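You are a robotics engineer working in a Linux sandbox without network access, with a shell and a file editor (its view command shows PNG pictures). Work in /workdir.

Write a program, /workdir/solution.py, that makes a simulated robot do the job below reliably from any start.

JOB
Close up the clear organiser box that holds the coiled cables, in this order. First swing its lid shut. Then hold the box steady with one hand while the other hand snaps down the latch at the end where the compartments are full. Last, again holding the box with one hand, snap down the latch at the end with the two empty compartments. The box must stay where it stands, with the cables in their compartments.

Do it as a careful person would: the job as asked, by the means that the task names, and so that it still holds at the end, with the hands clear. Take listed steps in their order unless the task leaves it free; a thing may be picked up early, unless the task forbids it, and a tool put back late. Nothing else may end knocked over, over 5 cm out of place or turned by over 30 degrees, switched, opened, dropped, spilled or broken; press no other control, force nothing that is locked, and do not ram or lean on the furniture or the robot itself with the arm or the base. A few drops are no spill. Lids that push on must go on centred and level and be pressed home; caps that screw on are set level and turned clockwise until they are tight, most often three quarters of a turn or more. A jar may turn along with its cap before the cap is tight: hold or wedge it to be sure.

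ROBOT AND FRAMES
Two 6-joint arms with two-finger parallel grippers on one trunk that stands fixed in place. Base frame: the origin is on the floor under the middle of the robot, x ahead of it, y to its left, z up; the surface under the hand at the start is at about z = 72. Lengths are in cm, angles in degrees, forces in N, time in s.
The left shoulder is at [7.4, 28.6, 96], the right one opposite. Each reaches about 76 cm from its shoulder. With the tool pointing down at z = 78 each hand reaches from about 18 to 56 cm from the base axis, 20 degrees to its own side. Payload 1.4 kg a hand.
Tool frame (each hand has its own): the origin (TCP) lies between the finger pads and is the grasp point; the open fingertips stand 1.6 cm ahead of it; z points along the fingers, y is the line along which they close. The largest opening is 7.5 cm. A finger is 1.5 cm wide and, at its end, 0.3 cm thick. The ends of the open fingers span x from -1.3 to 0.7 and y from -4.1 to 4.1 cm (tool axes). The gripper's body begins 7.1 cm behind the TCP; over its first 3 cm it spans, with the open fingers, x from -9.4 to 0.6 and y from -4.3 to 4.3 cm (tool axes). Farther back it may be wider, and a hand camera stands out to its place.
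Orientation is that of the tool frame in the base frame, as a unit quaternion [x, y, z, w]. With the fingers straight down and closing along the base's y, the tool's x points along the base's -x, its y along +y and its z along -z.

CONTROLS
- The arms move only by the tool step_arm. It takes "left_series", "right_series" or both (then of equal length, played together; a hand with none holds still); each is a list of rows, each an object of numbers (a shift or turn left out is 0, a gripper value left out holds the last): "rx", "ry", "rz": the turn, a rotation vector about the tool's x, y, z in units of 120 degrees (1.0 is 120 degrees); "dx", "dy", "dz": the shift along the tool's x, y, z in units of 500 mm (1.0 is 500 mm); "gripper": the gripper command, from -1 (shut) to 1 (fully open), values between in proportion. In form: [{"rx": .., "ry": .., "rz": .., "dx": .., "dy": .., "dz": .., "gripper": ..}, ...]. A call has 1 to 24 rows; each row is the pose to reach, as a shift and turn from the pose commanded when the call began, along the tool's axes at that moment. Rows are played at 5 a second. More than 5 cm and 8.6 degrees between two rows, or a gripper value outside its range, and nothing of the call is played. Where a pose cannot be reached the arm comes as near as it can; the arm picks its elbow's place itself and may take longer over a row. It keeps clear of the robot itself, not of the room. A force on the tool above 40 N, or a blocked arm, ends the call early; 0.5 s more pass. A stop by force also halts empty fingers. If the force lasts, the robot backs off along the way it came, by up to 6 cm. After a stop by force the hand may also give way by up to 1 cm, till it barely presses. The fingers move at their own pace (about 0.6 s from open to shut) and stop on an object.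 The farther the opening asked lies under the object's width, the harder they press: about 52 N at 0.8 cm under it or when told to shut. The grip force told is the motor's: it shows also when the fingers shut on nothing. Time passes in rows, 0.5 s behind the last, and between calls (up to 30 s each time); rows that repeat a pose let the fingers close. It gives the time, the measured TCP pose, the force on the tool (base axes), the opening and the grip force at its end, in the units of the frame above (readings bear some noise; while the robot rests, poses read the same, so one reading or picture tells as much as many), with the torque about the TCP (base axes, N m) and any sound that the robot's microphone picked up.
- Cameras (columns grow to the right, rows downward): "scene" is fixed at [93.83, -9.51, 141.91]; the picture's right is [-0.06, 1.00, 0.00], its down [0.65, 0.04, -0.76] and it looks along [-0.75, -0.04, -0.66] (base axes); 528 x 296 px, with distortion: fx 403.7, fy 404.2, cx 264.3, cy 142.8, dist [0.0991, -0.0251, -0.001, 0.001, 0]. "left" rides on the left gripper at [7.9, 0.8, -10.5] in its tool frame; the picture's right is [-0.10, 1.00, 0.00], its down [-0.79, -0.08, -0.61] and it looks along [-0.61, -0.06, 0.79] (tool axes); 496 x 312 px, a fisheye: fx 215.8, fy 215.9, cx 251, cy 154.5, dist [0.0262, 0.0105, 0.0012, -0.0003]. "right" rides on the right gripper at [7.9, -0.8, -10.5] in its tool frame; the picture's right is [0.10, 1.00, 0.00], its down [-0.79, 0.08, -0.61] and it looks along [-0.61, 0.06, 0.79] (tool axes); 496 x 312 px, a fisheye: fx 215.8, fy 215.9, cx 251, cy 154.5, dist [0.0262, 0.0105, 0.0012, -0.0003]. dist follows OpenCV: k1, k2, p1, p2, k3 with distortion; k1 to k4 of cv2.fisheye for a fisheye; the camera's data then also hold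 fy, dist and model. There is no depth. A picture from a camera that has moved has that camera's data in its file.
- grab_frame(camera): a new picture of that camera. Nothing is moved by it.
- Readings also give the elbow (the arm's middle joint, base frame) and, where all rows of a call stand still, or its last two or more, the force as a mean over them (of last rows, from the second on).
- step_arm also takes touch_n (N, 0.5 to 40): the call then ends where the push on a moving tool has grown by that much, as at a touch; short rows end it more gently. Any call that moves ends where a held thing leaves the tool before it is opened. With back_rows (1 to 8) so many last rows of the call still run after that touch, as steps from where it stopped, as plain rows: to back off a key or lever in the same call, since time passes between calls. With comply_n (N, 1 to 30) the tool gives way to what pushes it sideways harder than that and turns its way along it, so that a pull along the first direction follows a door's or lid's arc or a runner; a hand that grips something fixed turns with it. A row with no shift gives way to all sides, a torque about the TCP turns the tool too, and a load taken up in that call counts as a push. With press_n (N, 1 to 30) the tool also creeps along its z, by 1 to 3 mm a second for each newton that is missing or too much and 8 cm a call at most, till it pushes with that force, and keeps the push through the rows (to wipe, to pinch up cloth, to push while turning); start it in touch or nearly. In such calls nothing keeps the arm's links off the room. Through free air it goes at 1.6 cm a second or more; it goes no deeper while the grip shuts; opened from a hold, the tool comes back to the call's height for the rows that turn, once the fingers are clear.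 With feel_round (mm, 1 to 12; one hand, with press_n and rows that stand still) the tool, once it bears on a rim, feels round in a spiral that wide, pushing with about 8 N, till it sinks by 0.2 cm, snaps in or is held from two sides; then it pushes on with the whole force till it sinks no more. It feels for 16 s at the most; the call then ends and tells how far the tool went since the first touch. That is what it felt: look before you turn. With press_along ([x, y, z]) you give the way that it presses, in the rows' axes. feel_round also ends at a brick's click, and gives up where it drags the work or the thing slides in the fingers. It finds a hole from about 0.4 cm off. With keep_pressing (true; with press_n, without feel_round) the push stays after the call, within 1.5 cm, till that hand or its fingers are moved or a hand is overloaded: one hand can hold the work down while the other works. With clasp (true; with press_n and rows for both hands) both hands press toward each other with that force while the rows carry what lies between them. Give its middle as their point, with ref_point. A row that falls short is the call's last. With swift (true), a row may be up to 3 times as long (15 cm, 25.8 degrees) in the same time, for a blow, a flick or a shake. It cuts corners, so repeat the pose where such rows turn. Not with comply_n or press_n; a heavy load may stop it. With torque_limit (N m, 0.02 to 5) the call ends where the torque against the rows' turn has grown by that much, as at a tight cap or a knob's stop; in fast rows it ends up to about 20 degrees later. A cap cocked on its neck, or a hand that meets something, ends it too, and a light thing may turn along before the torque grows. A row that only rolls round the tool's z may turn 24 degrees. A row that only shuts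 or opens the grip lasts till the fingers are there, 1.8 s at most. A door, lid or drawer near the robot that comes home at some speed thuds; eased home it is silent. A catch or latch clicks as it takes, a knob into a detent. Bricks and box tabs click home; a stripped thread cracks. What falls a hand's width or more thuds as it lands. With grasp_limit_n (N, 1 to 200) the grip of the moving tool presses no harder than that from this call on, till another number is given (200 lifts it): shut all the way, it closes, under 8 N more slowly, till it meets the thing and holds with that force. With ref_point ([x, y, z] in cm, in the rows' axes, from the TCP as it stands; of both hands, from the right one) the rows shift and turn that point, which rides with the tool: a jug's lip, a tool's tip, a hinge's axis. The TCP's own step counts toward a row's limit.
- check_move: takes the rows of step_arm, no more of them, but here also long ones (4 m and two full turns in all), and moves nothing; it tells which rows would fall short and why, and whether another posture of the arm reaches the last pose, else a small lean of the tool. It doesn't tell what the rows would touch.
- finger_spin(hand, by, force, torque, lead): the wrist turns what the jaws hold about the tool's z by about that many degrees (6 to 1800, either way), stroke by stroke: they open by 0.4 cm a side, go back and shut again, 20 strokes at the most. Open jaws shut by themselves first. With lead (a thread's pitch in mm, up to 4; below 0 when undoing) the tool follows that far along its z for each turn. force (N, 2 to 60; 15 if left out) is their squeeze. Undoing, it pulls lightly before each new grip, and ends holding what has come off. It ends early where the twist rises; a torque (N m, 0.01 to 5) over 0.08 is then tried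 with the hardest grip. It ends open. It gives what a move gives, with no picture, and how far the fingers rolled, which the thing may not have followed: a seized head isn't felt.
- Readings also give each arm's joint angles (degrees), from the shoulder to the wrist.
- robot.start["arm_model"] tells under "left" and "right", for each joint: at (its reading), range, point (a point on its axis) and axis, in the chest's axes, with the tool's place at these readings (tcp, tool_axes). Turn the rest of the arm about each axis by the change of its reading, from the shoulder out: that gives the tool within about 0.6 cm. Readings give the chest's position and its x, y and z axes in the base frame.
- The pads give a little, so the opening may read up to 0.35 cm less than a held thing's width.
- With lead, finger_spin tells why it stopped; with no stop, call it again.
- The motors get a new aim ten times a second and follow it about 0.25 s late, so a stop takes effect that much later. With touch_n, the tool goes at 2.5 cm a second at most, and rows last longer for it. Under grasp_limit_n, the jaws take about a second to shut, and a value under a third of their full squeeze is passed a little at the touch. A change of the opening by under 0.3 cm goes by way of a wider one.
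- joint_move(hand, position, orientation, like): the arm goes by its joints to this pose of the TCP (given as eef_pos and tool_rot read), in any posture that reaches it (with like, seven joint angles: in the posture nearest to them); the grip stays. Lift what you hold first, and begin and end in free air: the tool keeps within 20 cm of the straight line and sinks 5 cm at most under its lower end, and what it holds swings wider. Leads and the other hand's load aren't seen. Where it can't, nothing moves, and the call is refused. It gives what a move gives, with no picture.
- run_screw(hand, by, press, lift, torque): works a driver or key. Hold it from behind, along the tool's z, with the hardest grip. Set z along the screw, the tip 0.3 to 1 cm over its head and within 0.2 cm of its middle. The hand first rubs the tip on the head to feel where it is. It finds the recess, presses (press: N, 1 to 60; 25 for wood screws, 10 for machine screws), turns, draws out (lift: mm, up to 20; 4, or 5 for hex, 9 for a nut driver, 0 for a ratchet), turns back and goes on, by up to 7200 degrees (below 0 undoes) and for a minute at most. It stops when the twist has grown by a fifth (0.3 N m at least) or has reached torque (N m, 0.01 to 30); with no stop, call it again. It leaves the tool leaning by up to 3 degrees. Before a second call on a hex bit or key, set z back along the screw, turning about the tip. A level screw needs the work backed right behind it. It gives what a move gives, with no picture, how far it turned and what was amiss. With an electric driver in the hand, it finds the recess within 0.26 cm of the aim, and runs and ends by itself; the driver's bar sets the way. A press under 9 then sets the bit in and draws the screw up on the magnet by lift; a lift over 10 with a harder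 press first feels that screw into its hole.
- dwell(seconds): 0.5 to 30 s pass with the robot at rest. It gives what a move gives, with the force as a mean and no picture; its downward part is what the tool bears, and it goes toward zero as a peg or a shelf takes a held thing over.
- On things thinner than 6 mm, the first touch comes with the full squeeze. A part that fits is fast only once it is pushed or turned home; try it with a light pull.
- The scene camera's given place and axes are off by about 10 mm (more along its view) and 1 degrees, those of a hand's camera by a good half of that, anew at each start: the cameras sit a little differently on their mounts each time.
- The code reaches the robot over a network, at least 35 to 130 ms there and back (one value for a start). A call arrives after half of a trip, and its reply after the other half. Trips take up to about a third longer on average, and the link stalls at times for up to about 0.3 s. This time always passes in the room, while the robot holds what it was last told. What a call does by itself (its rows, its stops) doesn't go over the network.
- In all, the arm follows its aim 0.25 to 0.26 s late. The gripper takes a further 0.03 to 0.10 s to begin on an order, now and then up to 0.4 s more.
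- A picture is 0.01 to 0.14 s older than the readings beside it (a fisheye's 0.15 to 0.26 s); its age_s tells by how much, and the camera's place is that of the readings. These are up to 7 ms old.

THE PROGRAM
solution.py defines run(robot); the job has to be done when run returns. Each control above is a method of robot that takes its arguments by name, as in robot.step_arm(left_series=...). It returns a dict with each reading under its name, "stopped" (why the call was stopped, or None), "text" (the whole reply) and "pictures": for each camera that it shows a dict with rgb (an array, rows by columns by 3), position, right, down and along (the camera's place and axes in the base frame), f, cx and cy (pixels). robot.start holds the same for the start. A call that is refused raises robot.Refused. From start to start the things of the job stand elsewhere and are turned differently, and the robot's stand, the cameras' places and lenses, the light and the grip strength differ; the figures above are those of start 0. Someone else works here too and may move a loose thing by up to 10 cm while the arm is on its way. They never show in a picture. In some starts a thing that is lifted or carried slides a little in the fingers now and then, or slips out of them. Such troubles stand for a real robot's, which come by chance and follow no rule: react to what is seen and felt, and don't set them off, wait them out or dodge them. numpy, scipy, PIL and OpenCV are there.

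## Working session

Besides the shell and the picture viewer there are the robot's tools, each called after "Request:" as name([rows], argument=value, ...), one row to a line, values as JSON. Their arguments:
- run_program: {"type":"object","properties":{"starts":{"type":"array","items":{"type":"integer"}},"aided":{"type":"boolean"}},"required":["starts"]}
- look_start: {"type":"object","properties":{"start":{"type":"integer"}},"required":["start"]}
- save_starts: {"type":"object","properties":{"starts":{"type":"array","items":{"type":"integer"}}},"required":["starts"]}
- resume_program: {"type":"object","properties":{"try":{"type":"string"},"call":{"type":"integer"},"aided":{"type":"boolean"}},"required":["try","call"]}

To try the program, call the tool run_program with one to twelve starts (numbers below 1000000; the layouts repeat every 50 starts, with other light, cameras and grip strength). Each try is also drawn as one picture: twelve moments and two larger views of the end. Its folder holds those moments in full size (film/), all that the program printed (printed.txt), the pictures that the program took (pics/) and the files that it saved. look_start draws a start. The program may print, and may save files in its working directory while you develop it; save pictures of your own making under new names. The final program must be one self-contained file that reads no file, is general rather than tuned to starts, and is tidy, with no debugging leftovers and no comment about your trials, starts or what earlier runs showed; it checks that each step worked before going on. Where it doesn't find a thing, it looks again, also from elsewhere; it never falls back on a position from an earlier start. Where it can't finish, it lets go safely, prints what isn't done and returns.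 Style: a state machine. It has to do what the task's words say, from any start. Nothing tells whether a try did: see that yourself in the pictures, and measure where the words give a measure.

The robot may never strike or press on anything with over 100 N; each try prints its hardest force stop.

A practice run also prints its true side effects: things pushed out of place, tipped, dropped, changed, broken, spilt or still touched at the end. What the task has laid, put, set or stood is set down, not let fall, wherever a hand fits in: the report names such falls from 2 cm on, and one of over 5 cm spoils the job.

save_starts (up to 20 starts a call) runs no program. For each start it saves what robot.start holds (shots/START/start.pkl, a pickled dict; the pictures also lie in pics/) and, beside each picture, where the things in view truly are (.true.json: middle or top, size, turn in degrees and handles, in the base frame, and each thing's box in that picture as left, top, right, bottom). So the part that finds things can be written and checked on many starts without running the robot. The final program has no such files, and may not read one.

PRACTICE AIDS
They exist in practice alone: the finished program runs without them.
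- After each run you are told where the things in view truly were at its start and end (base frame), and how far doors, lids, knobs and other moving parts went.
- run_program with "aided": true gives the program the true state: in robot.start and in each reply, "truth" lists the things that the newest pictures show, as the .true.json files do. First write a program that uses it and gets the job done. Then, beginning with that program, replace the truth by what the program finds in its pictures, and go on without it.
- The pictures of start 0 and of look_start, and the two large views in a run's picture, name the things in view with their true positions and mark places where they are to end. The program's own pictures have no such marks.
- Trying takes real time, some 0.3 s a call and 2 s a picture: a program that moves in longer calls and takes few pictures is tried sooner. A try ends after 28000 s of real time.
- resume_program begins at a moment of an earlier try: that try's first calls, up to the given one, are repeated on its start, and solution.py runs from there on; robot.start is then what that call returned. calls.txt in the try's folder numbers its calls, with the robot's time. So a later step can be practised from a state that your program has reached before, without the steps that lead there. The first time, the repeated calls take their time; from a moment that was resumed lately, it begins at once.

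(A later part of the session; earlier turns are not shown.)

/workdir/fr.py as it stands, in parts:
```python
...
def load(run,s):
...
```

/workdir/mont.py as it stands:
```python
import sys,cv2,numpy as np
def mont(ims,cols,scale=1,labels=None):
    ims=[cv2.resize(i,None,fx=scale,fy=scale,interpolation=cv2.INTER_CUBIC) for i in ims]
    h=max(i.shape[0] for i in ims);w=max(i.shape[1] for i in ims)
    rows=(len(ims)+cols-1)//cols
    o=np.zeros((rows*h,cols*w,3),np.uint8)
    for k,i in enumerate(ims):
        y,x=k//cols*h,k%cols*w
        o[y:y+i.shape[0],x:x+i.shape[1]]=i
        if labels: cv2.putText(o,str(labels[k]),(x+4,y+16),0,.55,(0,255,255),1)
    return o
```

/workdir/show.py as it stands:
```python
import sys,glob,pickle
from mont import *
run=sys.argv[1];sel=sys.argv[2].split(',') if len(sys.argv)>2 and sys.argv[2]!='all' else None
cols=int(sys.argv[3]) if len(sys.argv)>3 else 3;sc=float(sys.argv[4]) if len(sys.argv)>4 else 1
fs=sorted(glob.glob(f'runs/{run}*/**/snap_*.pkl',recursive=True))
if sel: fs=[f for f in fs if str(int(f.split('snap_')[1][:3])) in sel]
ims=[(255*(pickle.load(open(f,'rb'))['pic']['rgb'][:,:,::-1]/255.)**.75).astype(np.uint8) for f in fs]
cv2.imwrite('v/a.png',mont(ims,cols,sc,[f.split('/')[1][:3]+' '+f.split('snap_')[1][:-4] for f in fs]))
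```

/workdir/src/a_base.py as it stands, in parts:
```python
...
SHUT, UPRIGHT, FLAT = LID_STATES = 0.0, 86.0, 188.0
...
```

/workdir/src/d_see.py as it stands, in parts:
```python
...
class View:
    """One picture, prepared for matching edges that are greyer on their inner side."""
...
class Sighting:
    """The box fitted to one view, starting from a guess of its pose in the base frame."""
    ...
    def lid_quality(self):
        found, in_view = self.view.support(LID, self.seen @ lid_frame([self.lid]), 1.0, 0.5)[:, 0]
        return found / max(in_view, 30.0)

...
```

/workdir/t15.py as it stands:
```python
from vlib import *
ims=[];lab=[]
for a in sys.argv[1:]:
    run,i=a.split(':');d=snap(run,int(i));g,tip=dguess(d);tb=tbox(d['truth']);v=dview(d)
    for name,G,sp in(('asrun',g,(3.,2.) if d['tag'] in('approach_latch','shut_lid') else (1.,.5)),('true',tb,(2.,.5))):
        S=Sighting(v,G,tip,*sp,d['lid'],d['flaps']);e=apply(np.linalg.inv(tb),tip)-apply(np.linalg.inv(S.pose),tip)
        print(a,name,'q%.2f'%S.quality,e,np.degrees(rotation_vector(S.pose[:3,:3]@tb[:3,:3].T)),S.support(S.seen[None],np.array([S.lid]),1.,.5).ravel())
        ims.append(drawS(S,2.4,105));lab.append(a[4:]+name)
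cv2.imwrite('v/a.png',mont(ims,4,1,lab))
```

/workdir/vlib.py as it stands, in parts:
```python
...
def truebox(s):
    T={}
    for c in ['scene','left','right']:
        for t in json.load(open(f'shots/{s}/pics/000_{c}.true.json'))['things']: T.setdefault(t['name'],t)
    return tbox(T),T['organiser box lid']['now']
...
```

```bash
cd /workdir; for s in 19 14; do echo "#### $s"; grep -v "^   survey\|== prepare\|== approach\|== hold_box\|== snap_flap" runs/019_start$s/log.txt | cut -c1-170 | tr -s ' '; done
```

```text
#### 19
== survey 21.0 [86.2, None, None] d[0. 0.] 0 [69.96 -7.03] -16.1 true [67.53 -3.86] -15.0 lid 0.0 full 0.31
 see 7 left q 0.36 lid -0 chg [-2.87 1.35 1.05] vs true [ 0.32 -1.02 1.05] skew [-0.4 -4.9 -0.6] tilt 30
 see 8 right q 0.30 lid 0 chg [-2.82 3.57 3.78] vs true [1.05 1.16 3.78] skew [ 1.9 -4.1 -0.6] tilt 55
!! the right fingertip stays 1.1 cm off its place
!! the lid lies flat on the bench, where no finger gets behind it
== survey 49.5 [188.4, 88.1, 88.1] d[-0.63 0.04] 0 [69.45 -6.96] -15.1 true [66.93 -3.66] -15.0 lid 188.0 full 0.98
!! the lid lies flat on the bench, where no finger gets behind it
== survey 61.6 [188.4, 88.1, 88.1] d[-0.63 0.04] 0 [69.51 -6.42] -16.2 true [66.93 -3.66] -15.0 lid 188.0 full 2.15
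!! the lid lies flat on the bench, where no finger gets behind it
== survey 72.7 [188.4, 88.1, 88.1] d[-0.63 0.04] 0 [69.25 -6.87] -15.7 true [66.93 -3.66] -15.0 lid 188.0 full 2.71
!! the lid lies flat on the bench, where no finger gets behind it
== survey 83.6 [188.4, 88.1, 88.1] d[-0.63 0.04] 0 [69.29 -6.79] -15.3 true [66.93 -3.66] -15.0 lid 188.0 full 3.34
!! the lid lies flat on the bench, where no finger gets behind it
== survey 95.5 [188.4, 88.1, 88.1] d[-0.63 0.04] 0 [69.4 -6.48] -16.0 true [66.93 -3.66] -15.0 lid 188.0 full 4.50
!! the lid lies flat on the bench, where no finger gets behind it
== survey 106.7 [188.4, 88.1, 88.1] d[-0.63 0.04] 0 [69.38 -6.76] -15.8 true [66.93 -3.66] -15.0 lid 188.0 full 5.09
!! the lid lies flat on the bench, where no finger gets behind it
== survey 118.5 [188.4, 88.1, 88.1] d[-0.63 0.04] 0 [69.34 -6.86] -15.1 true [66.93 -3.66] -15.0 lid 188.0 full 5.68
!! the lid lies flat on the bench, where no finger gets behind it
== survey 130.2 [188.4, 88.1, 88.1] d[-0.63 0.04] 0 [69.06 -6.64] -15.5 true [66.93 -3.66] -15.0 lid 188.0 full 6.75
!! the lid lies flat on the bench, where no finger gets behind it
== survey 141.2 [188.4, 88.1, 88.1] d[-0.63 0.04] 0 [69.27 -6.85] -15.9 true [66.93 -3.66] -15.0 lid 188.0 full 7.34
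END 150.2 [188.4, 88.1, 88.1] d[-0.63 0.04] 0
#### 14
== survey 21.1 [86.2, None, None] d[0. 0.] 0 [54.26 -3.1 ] 29.6 true [54.11 -3.58] 30.0 lid 86.0 full 1.10
 see 7 left q 0.47 lid 86 chg [-0.4 -0.59 0.83] vs true [-0.04 -0.24 0.83] skew [-0.3 -1.6 -0.9] tilt 35
 step_arm 40.2 None ['heard: thud']
== shut_lid 40.2 [-0.0, 88.0, None] d[-0.05 -0.09] 0
== survey 47.4 [-0.0, 88.0, None] d[-0.05 -0.09] 0 [54.45 -3.29] 29.6 true [54.11 -3.68] 30.0 lid 0.0 full 1.60
 see 11 left q 0.32 lid -0 chg [-0.58 -0.94 0.31] vs true [-0.1 -0.78 0.31] skew [-0.1 -2.2 -1.2] tilt 50
 see 12 right q 0.44 lid -0 chg [0.05 0.59 0.23] vs true [0.54 0.75 0.23] skew [ 1. -1.5 -0.4] tilt 25
 press right 7.0 [-0.0, 88.0, 88.0] d[-0.05 -0.09] 0 [ 0.46 -3.03 3.69] [-0.06 -0.02 -5.76]
 press right 11.6 [-0.0, 88.0, 88.0] d[-0.05 -0.09] 0 [ 0.14 -3.19 3.44] [ -1.89 0.2 -11.72]
 see 13 left q 0.32 lid -0 chg [-0.02 -0.03 -0.01] vs true [-0.12 -0.8 0.3 ] skew [ 0.1 -2.2 -1.3] tilt 50
 see 14 left q 0.29 lid -0 chg [-0.22 -0.12 -0.04] vs true [-0.34 -0.92 0.26] skew [ 0.4 -2.7 -1.2] tilt 50
 step_arm 74.0 None ['heard: click']
== fold_flap 74.0 [-0.0, 16.0, 88.0] d[-0.05 -0.09] 0 [-7.65 5.43 1.49]
 see 15 left q 0.41 lid -0 chg [-0.88 -0.82 0.46] vs true [-0.31 -0.7 0.46] skew [ 0.2 -1.8 -0.9] tilt 50
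 BULGE 0.70 cam [-6.5 20.04 12.59] [-0.0, 16.0, 88.0] d[-0.14 -0.04] 0
!! the latch is not surely snapped; it stands out 0.7 cm
== check_latch 86.6 [-0.0, 16.0, 88.0] d[-0.14 -0.04] 0 {-1: 88.0} 1
== survey 91.0 [-0.0, 16.0, 88.0] d[-0.14 -0.04] 0 [53.89 -3.36] 29.9 true [54.01 -3.68] 30.0 lid 0.0 full 1.84
 see 19 left q 0.31 lid -0 chg [-0.24 -1. 0.4 ] vs true [-0.18 -0.67 0.4 ] skew [ 0.1 -2. -1.5] tilt 50
 see 20 right q 0.38 lid -0 chg [-0.24 0.23 0.27] vs true [-0.18 0.56 0.27] skew [ 2.5 -4.8 -2.4] tilt 25
 press right 7.1 [-0.0, 16.0, 88.0] d[-0.14 -0.04] 0 [ 0.3 -2.94 3.62] [-0.1 -0.01 -5.7 ]
 press right 11.9 [-0.0, 16.0, 88.0] d[-0.14 -0.04] 0 [ 0.01 -2.94 3.44] [ -1.99 0.11 -11.78]
 see 21 left q 0.29 lid -0 chg [-0.02 -0.04 -0.02] vs true [-0.2 -0.71 0.38] skew [ 0.1 -2. -1.5] tilt 50
 see 22 left q 0.30 lid 0 chg [ 0.05 0. -0.03] vs true [-0.1 -0.63 0.35] skew [ 0.5 -2.4 -1.5] tilt 50
== fold_flap 120.4 [-0.0, 16.0, 87.9] d[-0.19 -0.12] 0 [-7.76 5.48 1.36]
 press left 1.0 [-0.0, 15.9, 87.9] d[-0.19 -0.12] 0 [-7.36 5.8 1.3 ] [ 1.9 -1.41 -1.75] hold [-0.08 -2.93 3.39] [ -2.23 0.08 -11.45]
 press left 2.0 [-0.0, 15.6, 87.9] d[-0.19 -0.12] 0 [-7.26 6. 1.17] [ 2.33 -0.9 -1.74] hold [-0.08 -2.94 3.39] [ -2.07 0.11 -11.59]
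 press left 3.0 [-0.0, 15.3, 87.9] d[-0.19 -0.12] 0 [-7.22 6.04 1.14] [ 3.24 -0.93 -2.35] hold [-0.08 -2.94 3.39] [ -2.07 0.11 -11.59]
 press left 4.0 [-0.0, 15.0, 87.9] d[-0.27 -0.07] 0 [-7.17 6.09 1.13] [ 3.96 -0.63 -2.72] hold [-0.08 -2.94 3.39] [ -2.07 0.11 -11.59]
 press left 5.0 [-0.0, 13.1, 87.9] d[-0.27 -0.07] 0 [-7.08 6.13 1.07] [ 4.46 -0.19 -2.6 ] hold [-0.09 -2.93 3.39] [ -2.25 0.08 -11.42]
 step_arm 126.5 None ['heard: click']
 press left 6.0 [-0.0, 0.0, 87.9] d[-0.05 -0.09] -2 [-6.47 6.69 0.79] [ 3.41 0.86 -1.41] hold [-0.05 -2.93 3.39] [ -2.18 0.08 -11.5 ]
 see 23 left q 0.37 lid 0 chg [-0.78 -1.01 0.44] vs true [-0.69 -0.69 0.44] skew [ 1.5 -3.1 -0.7] tilt 50
 BULGE 0.25 cam [-6.5 20.33 12.54] [-0.0, 0.0, 87.9] d[-0.14 -0.04] -2
== check_latch 139.3 [-0.0, 0.0, 87.9] d[-0.14 -0.04] -2 {-1: 88.0, 1: 0.0} 2
 see 24 right q 0.33 lid -0 chg [ 0.01 0.57 -0.05] vs true [ 0.04 0.92 -0.05] skew [ 1.1 -1.4 -1.6] tilt 50
 see 25 left q 0.41 lid -0 chg [-0.07 -1.05 0.06] vs true [ 0.01 -0.71 0.06] skew [-0.5 -2. -3.5] tilt 20
 press left 7.1 [-0.0, 0.0, 87.9] d[-0.14 -0.04] -2 [0.83 3.51 3.71] [-0.09 0.27 -5.92]
 press left 11.8 [-0.0, 0.0, 87.9] d[-0.14 -0.04] -2 [0.5 3.55 3.54] [ -1.89 -0.18 -12.02]
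 see 26 right q 0.32 lid -0 chg [ 0.04 -0.02 0. ] vs true [ 0.08 0.9 -0.05] skew [ 1.1 -1.1 -1.6] tilt 50
 see 27 right q 0.34 lid -0 chg [-0. -0.05 0.21] vs true [0.08 0.84 0.16] skew [ 1.4 -1. -1.7] tilt 50
 step_arm 164.8 None ['heard: click']
== fold_flap 164.8 [-0.0, 0.0, 16.0] d[-0.14 -0.04] -2 [-7.87 -5.48 1.3 ]
 see 28 right q 0.40 lid -0 chg [-0.2 0.09 0.82] vs true [-0.02 0.47 0.82] skew [ 1.4 -0.4 -2.6] tilt 50
 BULGE 0.72 cam [ -6.41 -14.36 15.61] [-0.0, 0.0, 16.0] d[-0.27 -0.08] -2
!! the latch is not surely snapped; it stands out 0.7 cm
== check_latch 177.4 [-0.0, 0.0, 16.0] d[-0.27 -0.08] -2 {1: 0.0} 1
== survey 182.0 [-0.0, 0.0, 16.0] d[-0.27 -0.08] -2 [54.22 -3.33] 28.3 true [53.91 -3.79] 28.0 lid 0.0 full 2.43
 see 32 right q 0.36 lid -0 chg [-0.23 0.15 0.12] vs true [0.25 0.41 0.12] skew [ 0.8 -1. -0.9] tilt 45
 see 33 left q 0.40 lid -0 chg [-0.53 -0.92 0.12] vs true [-0.04 -0.66 0.12] skew [-0.7 -1.3 -2.5] tilt 20
 press left 7.0 [-0.0, 0.0, 16.0] d[-0.27 -0.08] -2 [0.66 3.22 3.73] [-0.36 0.79 -4.69]
 press left 11.7 [-0.0, 0.0, 16.0] d[-0.27 -0.08] -2 [0.28 3.3 3.49] [ -1.79 -0.25 -11.88]
 see 34 right q 0.35 lid -0 chg [ 0. 0. -0.01] vs true [0.25 0.41 0.11] skew [ 0.8 -1.1 -0.9] tilt 45
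 see 35 right q 0.38 lid -0 chg [0.02 0.02 0.07] vs true [0.27 0.43 0.18] skew [ 0.8 -1.1 -0.4] tilt 45
== fold_flap 210.4 [-0.0, 0.0, 16.0] d[-0.27 -0.08] -2 [-7.5 -5.62 1.59]
 press right 1.0 [-0.0, 0.0, 15.8] d[-0.27 -0.08] -2 [-7.47 -5.57 1.63] [ 1.96 0.33 -1.77] hold [0.22 3.3 3.48] [ -1.7 -0.42 -12.09]
 press right 2.0 [-0.0, 0.0, 15.7] d[-0.27 -0.08] -2 [-7.44 -5.59 1.49] [ 2.27 0.21 -1.53] hold [0.22 3.3 3.48] [ -1.7 -0.42 -12.09]
 press right 3.0 [-0.0, 0.0, 15.6] d[-0.27 -0.08] -2 [-7.39 -5.6 1.37] [ 2.76 0.1 -1.64] hold [0.22 3.3 3.48] [ -1.7 -0.42 -12.09]
 press right 4.0 [-0.0, 0.0, 15.6] d[-0.36 -0.03] -2 [-7.39 -5.64 1.24] [ 3.34 0.07 -1.83] hold [0.2 3.3 3.48] [ -1.69 -0.41 -12.09]
 press right 5.0 [-0.0, 0.0, 15.4] d[-0.36 -0.03] -2 [-7.33 -5.78 1.18] [ 3.44 0.18 -1.3 ] hold [0.2 3.3 3.48] [ -1.69 -0.41 -12.09]
 press right 6.0 [-0.0, 0.0, 15.5] d[-0.36 -0.03] -2 [-7.27 -5.82 1.1 ] [ 3.96 0.12 -1.61] hold [0.2 3.3 3.48] [ -1.69 -0.41 -12.09]
 press right 7.0 [-0.0, 0.0, 14.5] d[-0.36 -0.03] -2 [-7.23 -5.83 1.11] [ 4.76 0.1 -2.1 ] hold [0.21 3.31 3.48] [ -1.71 -0.39 -12.06]
 press right 8.0 [-0.0, 0.0, 13.6] d[-0.27 -0.08] -1 [-7.14 -5.87 1.08] [ 5.11 0.04 -1.95] hold [0.22 3.3 3.48] [ -1.7 -0.42 -12.1 ]
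 step_arm 219.5 None ['heard: click']
 press right 9.0 [-0.0, 0.0, -0.0] d[-0.27 -0.08] -1 [-6.77 -5.95 1.24] [ 4.57 -0.03 -1.47] hold [0.22 3.3 3.48] [ -1.7 -0.42 -12.1 ]
 see 36 right q 0.40 lid -0 chg [-0.39 0.47 0.84] vs true [0.11 0.72 0.84] skew [ 1.8 -1.1 -0.4] tilt 50
 BULGE 0.35 cam [ -6.47 -14.38 15.8 ] [-0.0, 0.0, 0.0] d[-0.27 -0.08] -1
== check_latch 232.9 [-0.0, 0.0, 0.0] d[-0.27 -0.08] -1 {1: 0.0, -1: 0.0} 2
END 235.2 [-0.0, 0.0, 0.0] d[-0.27 -0.08] -1
```

```bash
cd /workdir; head -4 runs/019_start19/log.txt | cut -c1-200; head -24 runs/019_start32/log.txt | cut -c1-170| tr -s ' '; grep -v "^   survey\|== \|see" runs/019_start7/log.txt | cut -c1-150 | tr -s ' '; python show.py 019_start19 4,5,6,7,8 3 1.3; cp v/a.png v/b.png; python show.py 019_start32 11,12,16,17 2 1.3
```

```text
== prepare 17.0 [86.2, None, None] d[0. 0.] 0
   survey [69.8 -8.4] -20 q0.38 l-0.03 f0.07 | [74.3 -4.4] -24 q0.28 l0.21 f0.04 | [69.6 -6.9] -14 q0.37 l0.16 f0.21 |
== survey 21.0 [86.2, None, None] d[0. 0.] 0 [69.96 -7.03] -16.1 true [67.53 -3.86] -15.0 lid 0.0 full 0.31
   see 7 left q 0.36 lid -0 chg [-2.87  1.35  1.05] vs true [ 0.32 -1.02  1.05] skew [-0.4 -4.9 -0.6] tilt 30
== prepare 16.7 [86.3, None, 88.0] d[0. 0.] 0
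 survey [49.1 15.3] -13 q0.56 l0.35 f0.34 | [49.8 12.4] -23 q0.40 l0.21 f0.17 | [46.8 16.7] -15 q0.56 l0.45 f0.37 |
== survey 20.6 [86.3, None, 88.0] d[0. 0.] 0 [47.37 16.25] -15.2 true [48.63 15.04] -15.0 lid 86.0 full 0.89
 see 7 left q 0.55 lid 89 chg [ 0.54 -1.05 0.38] vs true [-1. -0.2 0.38] skew [-0.9 -3.5 1.2] tilt 30
== shut_lid 39.0 [-0.0, 88.0, 88.0] d[0. 0.] 0
 survey [49. 15.2] -14 q0.49 l0.27 f0.21 | [49.5 11.6] -22 q0.40 l0.26 f0.11 | [46.6 17.2] -15 q0.46 l0.30 f0.20 |
== survey 45.9 [-0.0, 88.0, 88.0] d[0. 0.] 0 [47.37 16.24] -15.3 true [48.63 15.04] -15.0 lid 0.0 full 1.41
 see 11 left q 0.42 lid -0 chg [ 1.66 -1.11 -0.33] vs true [ 0.13 -0.28 -0.33] skew [ 0. -0.5 0.9] tilt 35
 poor 12 0.24
 poor 12 0.24
!! the right hand does not see the box where it was
== approach_latch 59.1 [-0.0, 88.0, 88.0] d[0. 0.] 0
== prepare 59.1 [-0.0, 88.0, 88.0] d[0. 0.] 0
 survey [48.4 16.1] -15 q0.42 l0.32 f0.01 | [49.7 10.5] -22 q0.46 l0.56 f0.01 | [46.5 17.2] -15 q0.37 l0.22 f0.14 |
== survey 65.6 [-0.0, 88.0, 88.0] d[0. 0.] 0 [47.85 15.01] -17.0 true [48.63 15.04] -15.0 lid 0.0 full 1.57
 see 16 left q 0.44 lid -0 chg [ 0.78 -0.49 -0.35] vs true [ 0.01 -0.75 -0.35] skew [-0. -0.4 2.2] tilt 35
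 poor 17 0.27
 poor 17 0.14
!! the right hand does not see the box where it was
== approach_latch 78.2 [-0.0, 88.0, 88.0] d[0. 0.] 0
== prepare 78.2 [-0.0, 88.0, 88.0] d[0. 0.] 0
 survey [49.3 14.9] -15 q0.45 l0.23 f0.21 | [50.2 12. ] -23 q0.43 l0.28 f0.20 | [46.6 17.2] -15 q0.46 l0.30 f0.20 |
== survey 84.8 [-0.0, 88.0, 88.0] d[0. 0.] 0 [47.53 16.08] -16.0 true [48.63 15.04] -15.0 lid 0.0 full 2.19
 see 21 left q 0.43 lid -0 chg [ 1.44 -1.12 -0.33] vs true [ 0.09 -0.42 -0.33] skew [ 0.1 -0.5 1.5] tilt 35
 step_arm 37.1 None ['heard: thud']
 press right 7.7 [-0.0, 88.0, 88.0] d[ 0. -0.] 0 [ 2.87 -1.94 3.78] [-0.06 -0.17 -5.48]
 press right 12.8 [-0.0, 88.0, 88.0] d[ 0. -0.] 0 [ 2.44 -2.02 3.6 ] [ -2.36 -0.16 -12.46]
 step_arm 74.0 None ['heard: click']
 BULGE 0.60 cam [-9.75 16.38 15.23] [-0.0, 16.0, 88.0] d[-0.12 0.07] 0
!! the latch is not surely snapped; it stands out 0.6 cm
 press right 8.1 [-0.0, 16.0, 88.0] d[-0.12 0.07] 0 [2.98 1.15 3.71] [ 0.26 0.52 -6.96]
 press right 13.4 [-0.0, 16.0, 88.0] d[-0.12 0.07] 0 [2.66 1.12 3.51] [ -2.64 -0.54 -12.39]
 press left 1.0 [-0.0, 15.8, 87.9] d[-0.22 0.04] 0 [-7.67 5.64 1.33] [ 3.38 -0.35 -3.64] hold [2.6 1.1 3.5] [ -2.59 -0.51 -12.43]
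 press left 2.0 [-0.0, 15.7, 87.9] d[-0.22 0.04] 0 [-7.64 5.61 1.32] [ 4.25 -0.45 -4.26] hold [2.6 1.1 3.5] [ -2.59 -0.51 -12.43]
 press left 3.0 [-0.0, 15.4, 87.9] d[-0.22 0.04] 0 [-7.61 5.6 1.31] [ 4.74 -0.35 -4.25] hold [2.6 1.1 3.5] [ -2.59 -0.51 -12.43]
 press left 4.0 [-0.0, 15.4, 87.9] d[-0.22 0.04] 0 [-7.57 5.62 1.26] [ 4.79 -0.31 -3.47] hold [2.6 1.1 3.5] [ -2.59 -0.51 -12.43]
 press left 5.0 [-0.0, 13.7, 87.9] d[-0.22 0.04] 0 [-7.51 5.56 1.25] [ 5.13 -0.18 -3.61] hold [2.6 1.1 3.5] [ -2.59 -0.51 -12.43]
 press left 6.0 [-0.0, 11.8, 87.9] d[-0.22 0.04] 0 [-7.44 5.59 1.22] [ 5.04 -0.07 -2.26] hold [2.6 1.1 3.5] [ -2.59 -0.51 -12.43]
 step_arm 130.5 None ['heard: click']
 press left 7.0 [-0.0, -0.0, 87.9] d[-0.22 0.04] 0 [-7.09 5.55 1.32] [ 4.44 0.08 -0.33] hold [2.61 1.09 3.5 ] [ -2.6 -0.5 -12.43]
 BULGE 0.05 cam [-10.12 15.74 14.6 ] [-0.0, 0.0, 87.9] d[-0.22 0.04] 0
 press left 8.4 [-0.0, 0.0, 87.9] d[-0.22 0.04] 0 [2.68 1.55 3.74] [-0.23 -0.05 -5.38]
 press left 14.0 [-0.0, 0.0, 87.9] d[-0.22 0.04] 0 [2.44 1.51 3.75] [ -2.72 0.01 -14.09]
 step_arm 163.1 None ['heard: click']
 BULGE 0.75 cam [ -6.5 -20.39 12.45] [-0.0, 0.0, 16.0] d[-0.22 0.04] 0
!! the latch is not surely snapped; it stands out 0.8 cm
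 press left 8.4 [-0.0, 0.0, 16.0] d[-0.22 0.04] 0 [2.59 1.56 3.76] [-0.05 -0.04 -5.5 ]
 press left 14.0 [-0.0, 0.0, 16.0] d[-0.22 0.04] 0 [2.36 1.51 3.74] [ -2.54 0.03 -14.4 ]
 press right 1.0 [-0.0, 0.0, 15.9] d[-0.22 0.04] 0 [-7.41 -5.89 1.26] [ 1.32 0.33 -1.84] hold [2.35 1.52 3.75] [ -2.54 0.03 -14.39]
 press right 2.0 [-0.0, 0.0, 15.7] d[-0.22 0.04] 0 [-7.34 -6. 1.21] [ 2.2 0.51 -1.96] hold [2.35 1.51 3.75] [ -2.54 0.03 -14.42]
 press right 3.0 [-0.0, 0.0, 15.3] d[-0.22 0.04] 0 [-7.31 -6.07 1.18] [ 2.96 0.25 -2.05] hold [2.35 1.51 3.75] [ -2.54 0.03 -14.41]
 press right 4.0 [-0.0, 0.0, 14.0] d[-0.22 0.04] 0 [-7.26 -6.09 1.16] [ 3.94 0.47 -2.81] hold [2.36 1.51 3.74] [ -2.54 0.03 -14.4 ]
 step_arm 208.4 None ['heard: click']
 press right 5.0 [-0.0, 0.0, -0.0] d[-0.1 -0.03] 0 [-6.75 -6.29 1.12] [ 3.08 -0.68 -0.85] hold [2.41 1.5 3.74] [ -2.58 0.03 -14.35]
 BULGE 0.35 cam [ -6.5 -19.11 13.03] [-0.0, 0.0, 0.0] d[-0.1 -0.03] 0
END 222.6 [-0.0, 0.0, 0.0] d[-0.1 -0.03] 0
```

View /workdir/v/b.png

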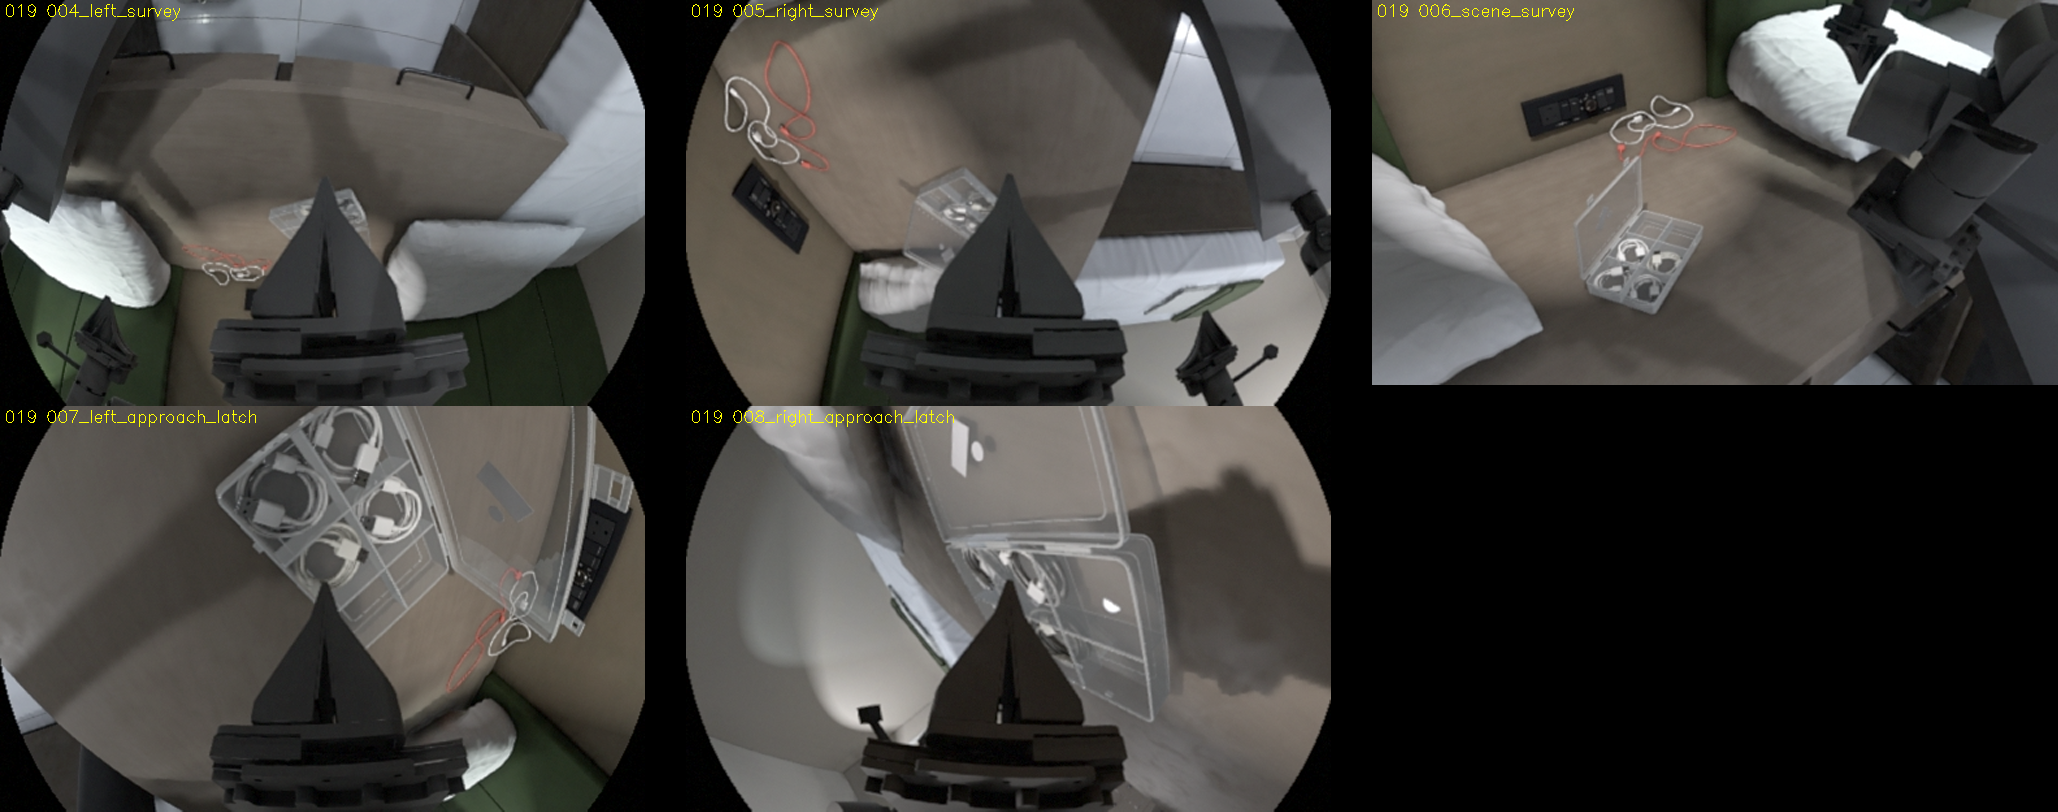

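View /workdir/v/a.png

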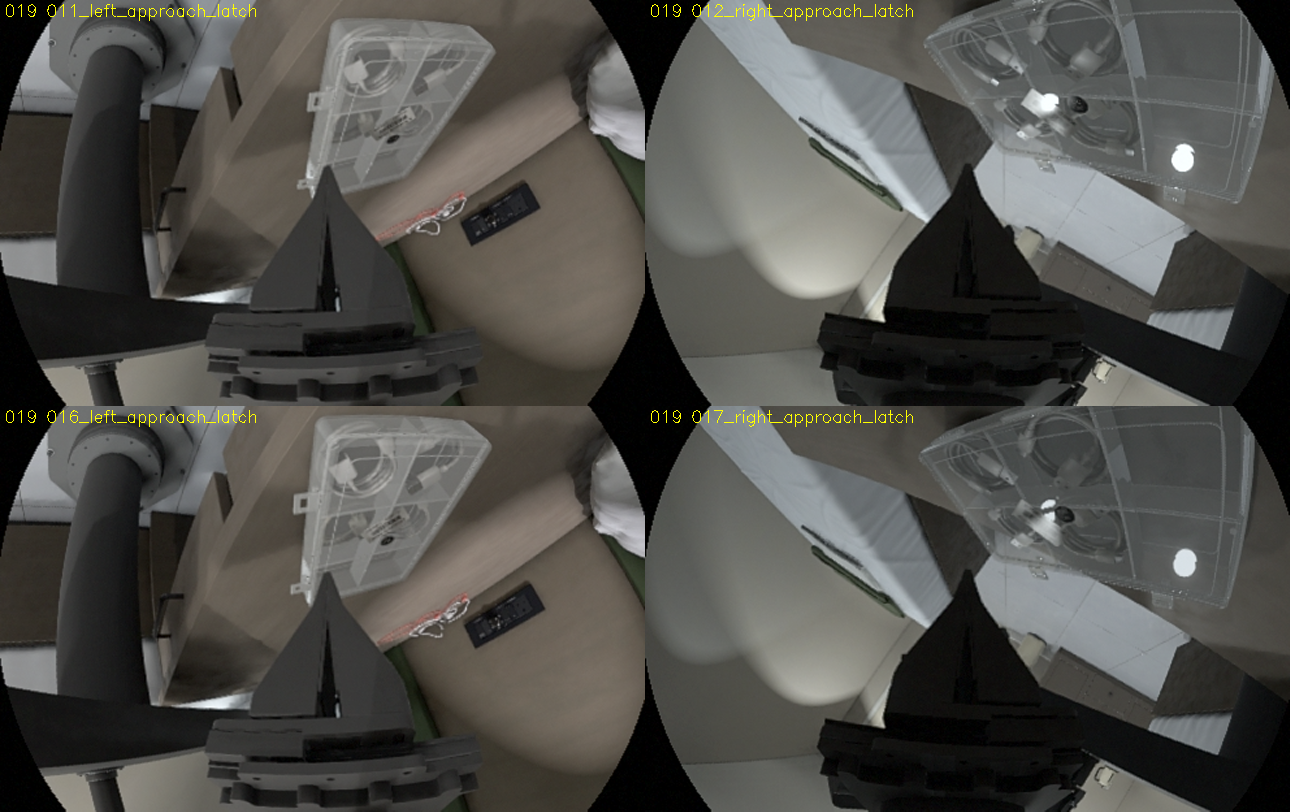

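```bash
cd /workdir; export OMP_NUM_THREADS=1 OPENBLAS_NUM_THREADS=1; ls shots | wc -l; cat > t19.py <<'E'
from vlib import *
import multiprocessing as mp
def one(s):
    st=pickle.load(open(f'shots/{s}/start.pkl','rb'));v=View(st['pictures']['scene']);box,lid=truebox(s)
    o=f'{s} cam{v.camera[:3,3].round()} box{box[:2,3].round()} lid{lid:.0f}'
    for L in(UPRIGHT,SHUT,FLAT):
        S=Sighting(v,box,box[:3,3],2.,1.5,L,{});o+=f' | q{S.quality:.2f} l{S.lid_quality():.2f}'
    return o
with mp.Pool(2) as p:
    for r in p.imap(one,range(40)):print(r)
E
python t19.py; python t15.py 019_start32:12 019_start32:17 019_start14:14 019_start14:22
```

```text
40
0 cam[ 94. -10. 142.] box[ 47. -15.] lid86 | q0.64 l0.62 | q0.47 l0.19 | q0.61 l0.25
1 cam[ 98.  -9. 149.] box[48. 16.] lid81 | q0.41 l0.32 | q0.29 l0.06 | q0.43 l0.20
2 cam[105.  16. 138.] box[59.  3.] lid86 | q0.61 l0.53 | q0.44 l0.09 | q0.57 l0.14
3 cam[ 90. -21. 143.] box[54.  2.] lid86 | q0.52 l0.44 | q0.39 l0.18 | q0.48 l0.20
4 cam[ 18.  54. 141.] box[51.  6.] lid86 | q0.52 l0.34 | q0.41 l0.07 | q0.42 l0.06
5 cam[ 92.  28. 137.] box[46. 11.] lid86 | q0.62 l0.56 | q0.45 l0.14 | q0.59 l0.17
6 cam[ 32.  55. 146.] box[49.  7.] lid86 | q0.53 l0.44 | q0.40 l0.12 | q0.35 l-0.05
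7 cam[ 33.  67. 133.] box[41.  9.] lid86 | q0.54 l0.49 | q0.37 l0.12 | q0.34 l-0.03
8 cam[ 79.  17. 152.] box[46. 11.] lid86 | q0.59 l0.58 | q0.46 l0.24 | q0.54 l0.14
9 cam[120.  13. 159.] box[ 46. -10.] lid86 | q0.54 l0.50 | q0.40 l0.14 | q0.37 l0.04
10 cam[ 83.  28. 144.] box[53. -4.] lid86 | q0.58 l0.54 | q0.43 l0.17 | q0.45 l-0.02
11 cam[ 44.  58. 144.] box[50.  7.] lid86 | q0.53 l0.41 | q0.42 l0.16 | q0.38 l-0.04
12 cam[ 55. -45. 153.] box[45. 12.] lid86 | q0.43 l0.44 | q0.25 l0.01 | q0.29 l-0.00
13 cam[ 84.  -5. 149.] box[48. -7.] lid86 | q0.59 l0.55 | q0.43 l0.18 | q0.58 l0.23
14 cam[ 58. -62. 139.] box[54. -4.] lid86 | q0.59 l0.55 | q0.39 l0.03 | q0.41 l0.07
15 cam[ 20. -46. 147.] box[55.  0.] lid86 | q0.47 l0.50 | q0.36 l0.13 | q0.41 l0.23
16 cam[100.  11. 144.] box[62.  1.] lid86 | q0.54 l0.52 | q0.38 l0.09 | q0.53 l0.27
17 cam[ 18.  43. 143.] box[61. -4.] lid86 | q0.56 l0.60 | q0.43 l0.22 | q0.43 l0.20
18 cam[ 92.  -1. 148.] box[54. -9.] lid86 | q0.58 l0.60 | q0.42 l0.16 | q0.54 l0.25
19 cam[ 48.  60. 140.] box[68. -4.] lid86 | q0.54 l0.61 | q0.39 l0.18 | q0.36 l0.10
20 cam[ 20. -53. 138.] box[62. -0.] lid86 | q0.54 l0.44 | q0.39 l0.13 | q0.39 l0.05
21 cam[ 62.  52. 141.] box[56.  1.] lid86 | q0.57 l0.50 | q0.47 l0.22 | q0.37 l-0.05
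22 cam[ 97.  -6. 135.] box[49.  8.] lid86 | q0.40 l0.39 | q0.28 l0.15 | q0.42 l0.28
23 cam[ 88.  -0. 150.] box[54. -1.] lid86 | q0.63 l0.53 | q0.49 l0.22 | q0.65 l0.23
24 cam[ 89.  -8. 152.] box[60. -3.] lid86 | q0.52 l0.52 | q0.36 l0.16 | q0.49 l0.21
25 cam[ 84. -22. 152.] box[57. -5.] lid86 | q0.58 l0.55 | q0.42 l0.20 | q0.57 l0.27
26 cam[ 93.  25. 143.] box[56.  1.] lid86 | q0.67 l0.61 | q0.47 l0.08 | q0.57 l0.10
27 cam[ 81. -12. 152.] box[49. -7.] lid86 | q0.55 l0.53 | q0.40 l0.20 | q0.52 l0.17
28 cam[ 97.  -3. 138.] box[50.  6.] lid86 | q0.44 l0.38 | q0.33 l0.18 | q0.47 l0.26
29 cam[ 94. -11. 148.] box[59. -2.] lid86 | q0.47 l0.49 | q0.35 l0.18 | q0.48 l0.28
30 cam[105.  14. 135.] box[59.  4.] lid86 | q0.64 l0.59 | q0.45 l0.12 | q0.61 l0.22
31 cam[104.  36. 169.] box[44.  6.] lid86 | q0.55 l0.50 | q0.40 l0.14 | q0.37 l0.01
32 cam[ 25.  59. 147.] box[49. 15.] lid86 | q0.57 l0.48 | q0.42 l0.09 | q0.37 l-0.05
33 cam[ 96.  13. 136.] box[51. -4.] lid86 | q0.66 l0.64 | q0.44 l0.12 | q0.61 l0.27
34 cam[ 89.  10. 141.] box[ 46. -10.] lid86 | q0.62 l0.61 | q0.43 l0.12 | q0.56 l0.20
35 cam[ 68. -28. 153.] box[52.  5.] lid86 | q0.54 l0.48 | q0.40 l0.14 | q0.42 l-0.01
36 cam[ 83. -16. 152.] box[56.  1.] lid86 | q0.49 l0.54 | q0.35 l0.24 | q0.43 l0.21
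37 cam[ 95.  -8. 147.] box[60.  4.] lid86 | q0.51 l0.51 | q0.34 l0.16 | q0.50 l0.37
38 cam[ 74. -29. 158.] box[ 50. -12.] lid86 | q0.52 l0.53 | q0.37 l0.21 | q0.46 l0.14
39 cam[ 58.  51. 139.] box[52. -3.] lid86 | q0.59 l0.59 | q0.44 l0.21 | q0.38 l0.01
019_start32:12 asrun q0.24 [ 0.25 -0.45 -0.57] [-0.61  5.85 -4.35] [ 73.85 303.4 ]
019_start32:12 true q0.17 [-0.1  -0.44  0.15] [-0.93  2.31 -2.8 ] [ 52.93 309.31]
019_start32:17 asrun q0.27 [ 0.39 -0.54 -0.61] [-0.65  5.89 -4.35] [ 86.47 322.52]
019_start32:17 true q0.26 [ 0.32 -0.52 -0.58] [-0.97  5.46 -4.21] [ 84.23 323.4 ]
019_start14:14 asrun q0.29 [-0.3  -0.87  0.26] [ 0.36 -2.74 -1.6 ] [ 95.8  328.05]
019_start14:14 true q0.29 [-0.34 -0.81  0.31] [ 0.48 -2.62 -1.43] [ 95.45 328.02]
019_start14:22 asrun q0.30 [-0.09 -0.62  0.35] [ 0.53 -2.45 -1.55] [ 94.61 310.45]
019_start14:22 true q0.30 [-0.14 -0.61  0.36] [ 0.85 -2.43 -1.25] [ 94.75 311.49]
```

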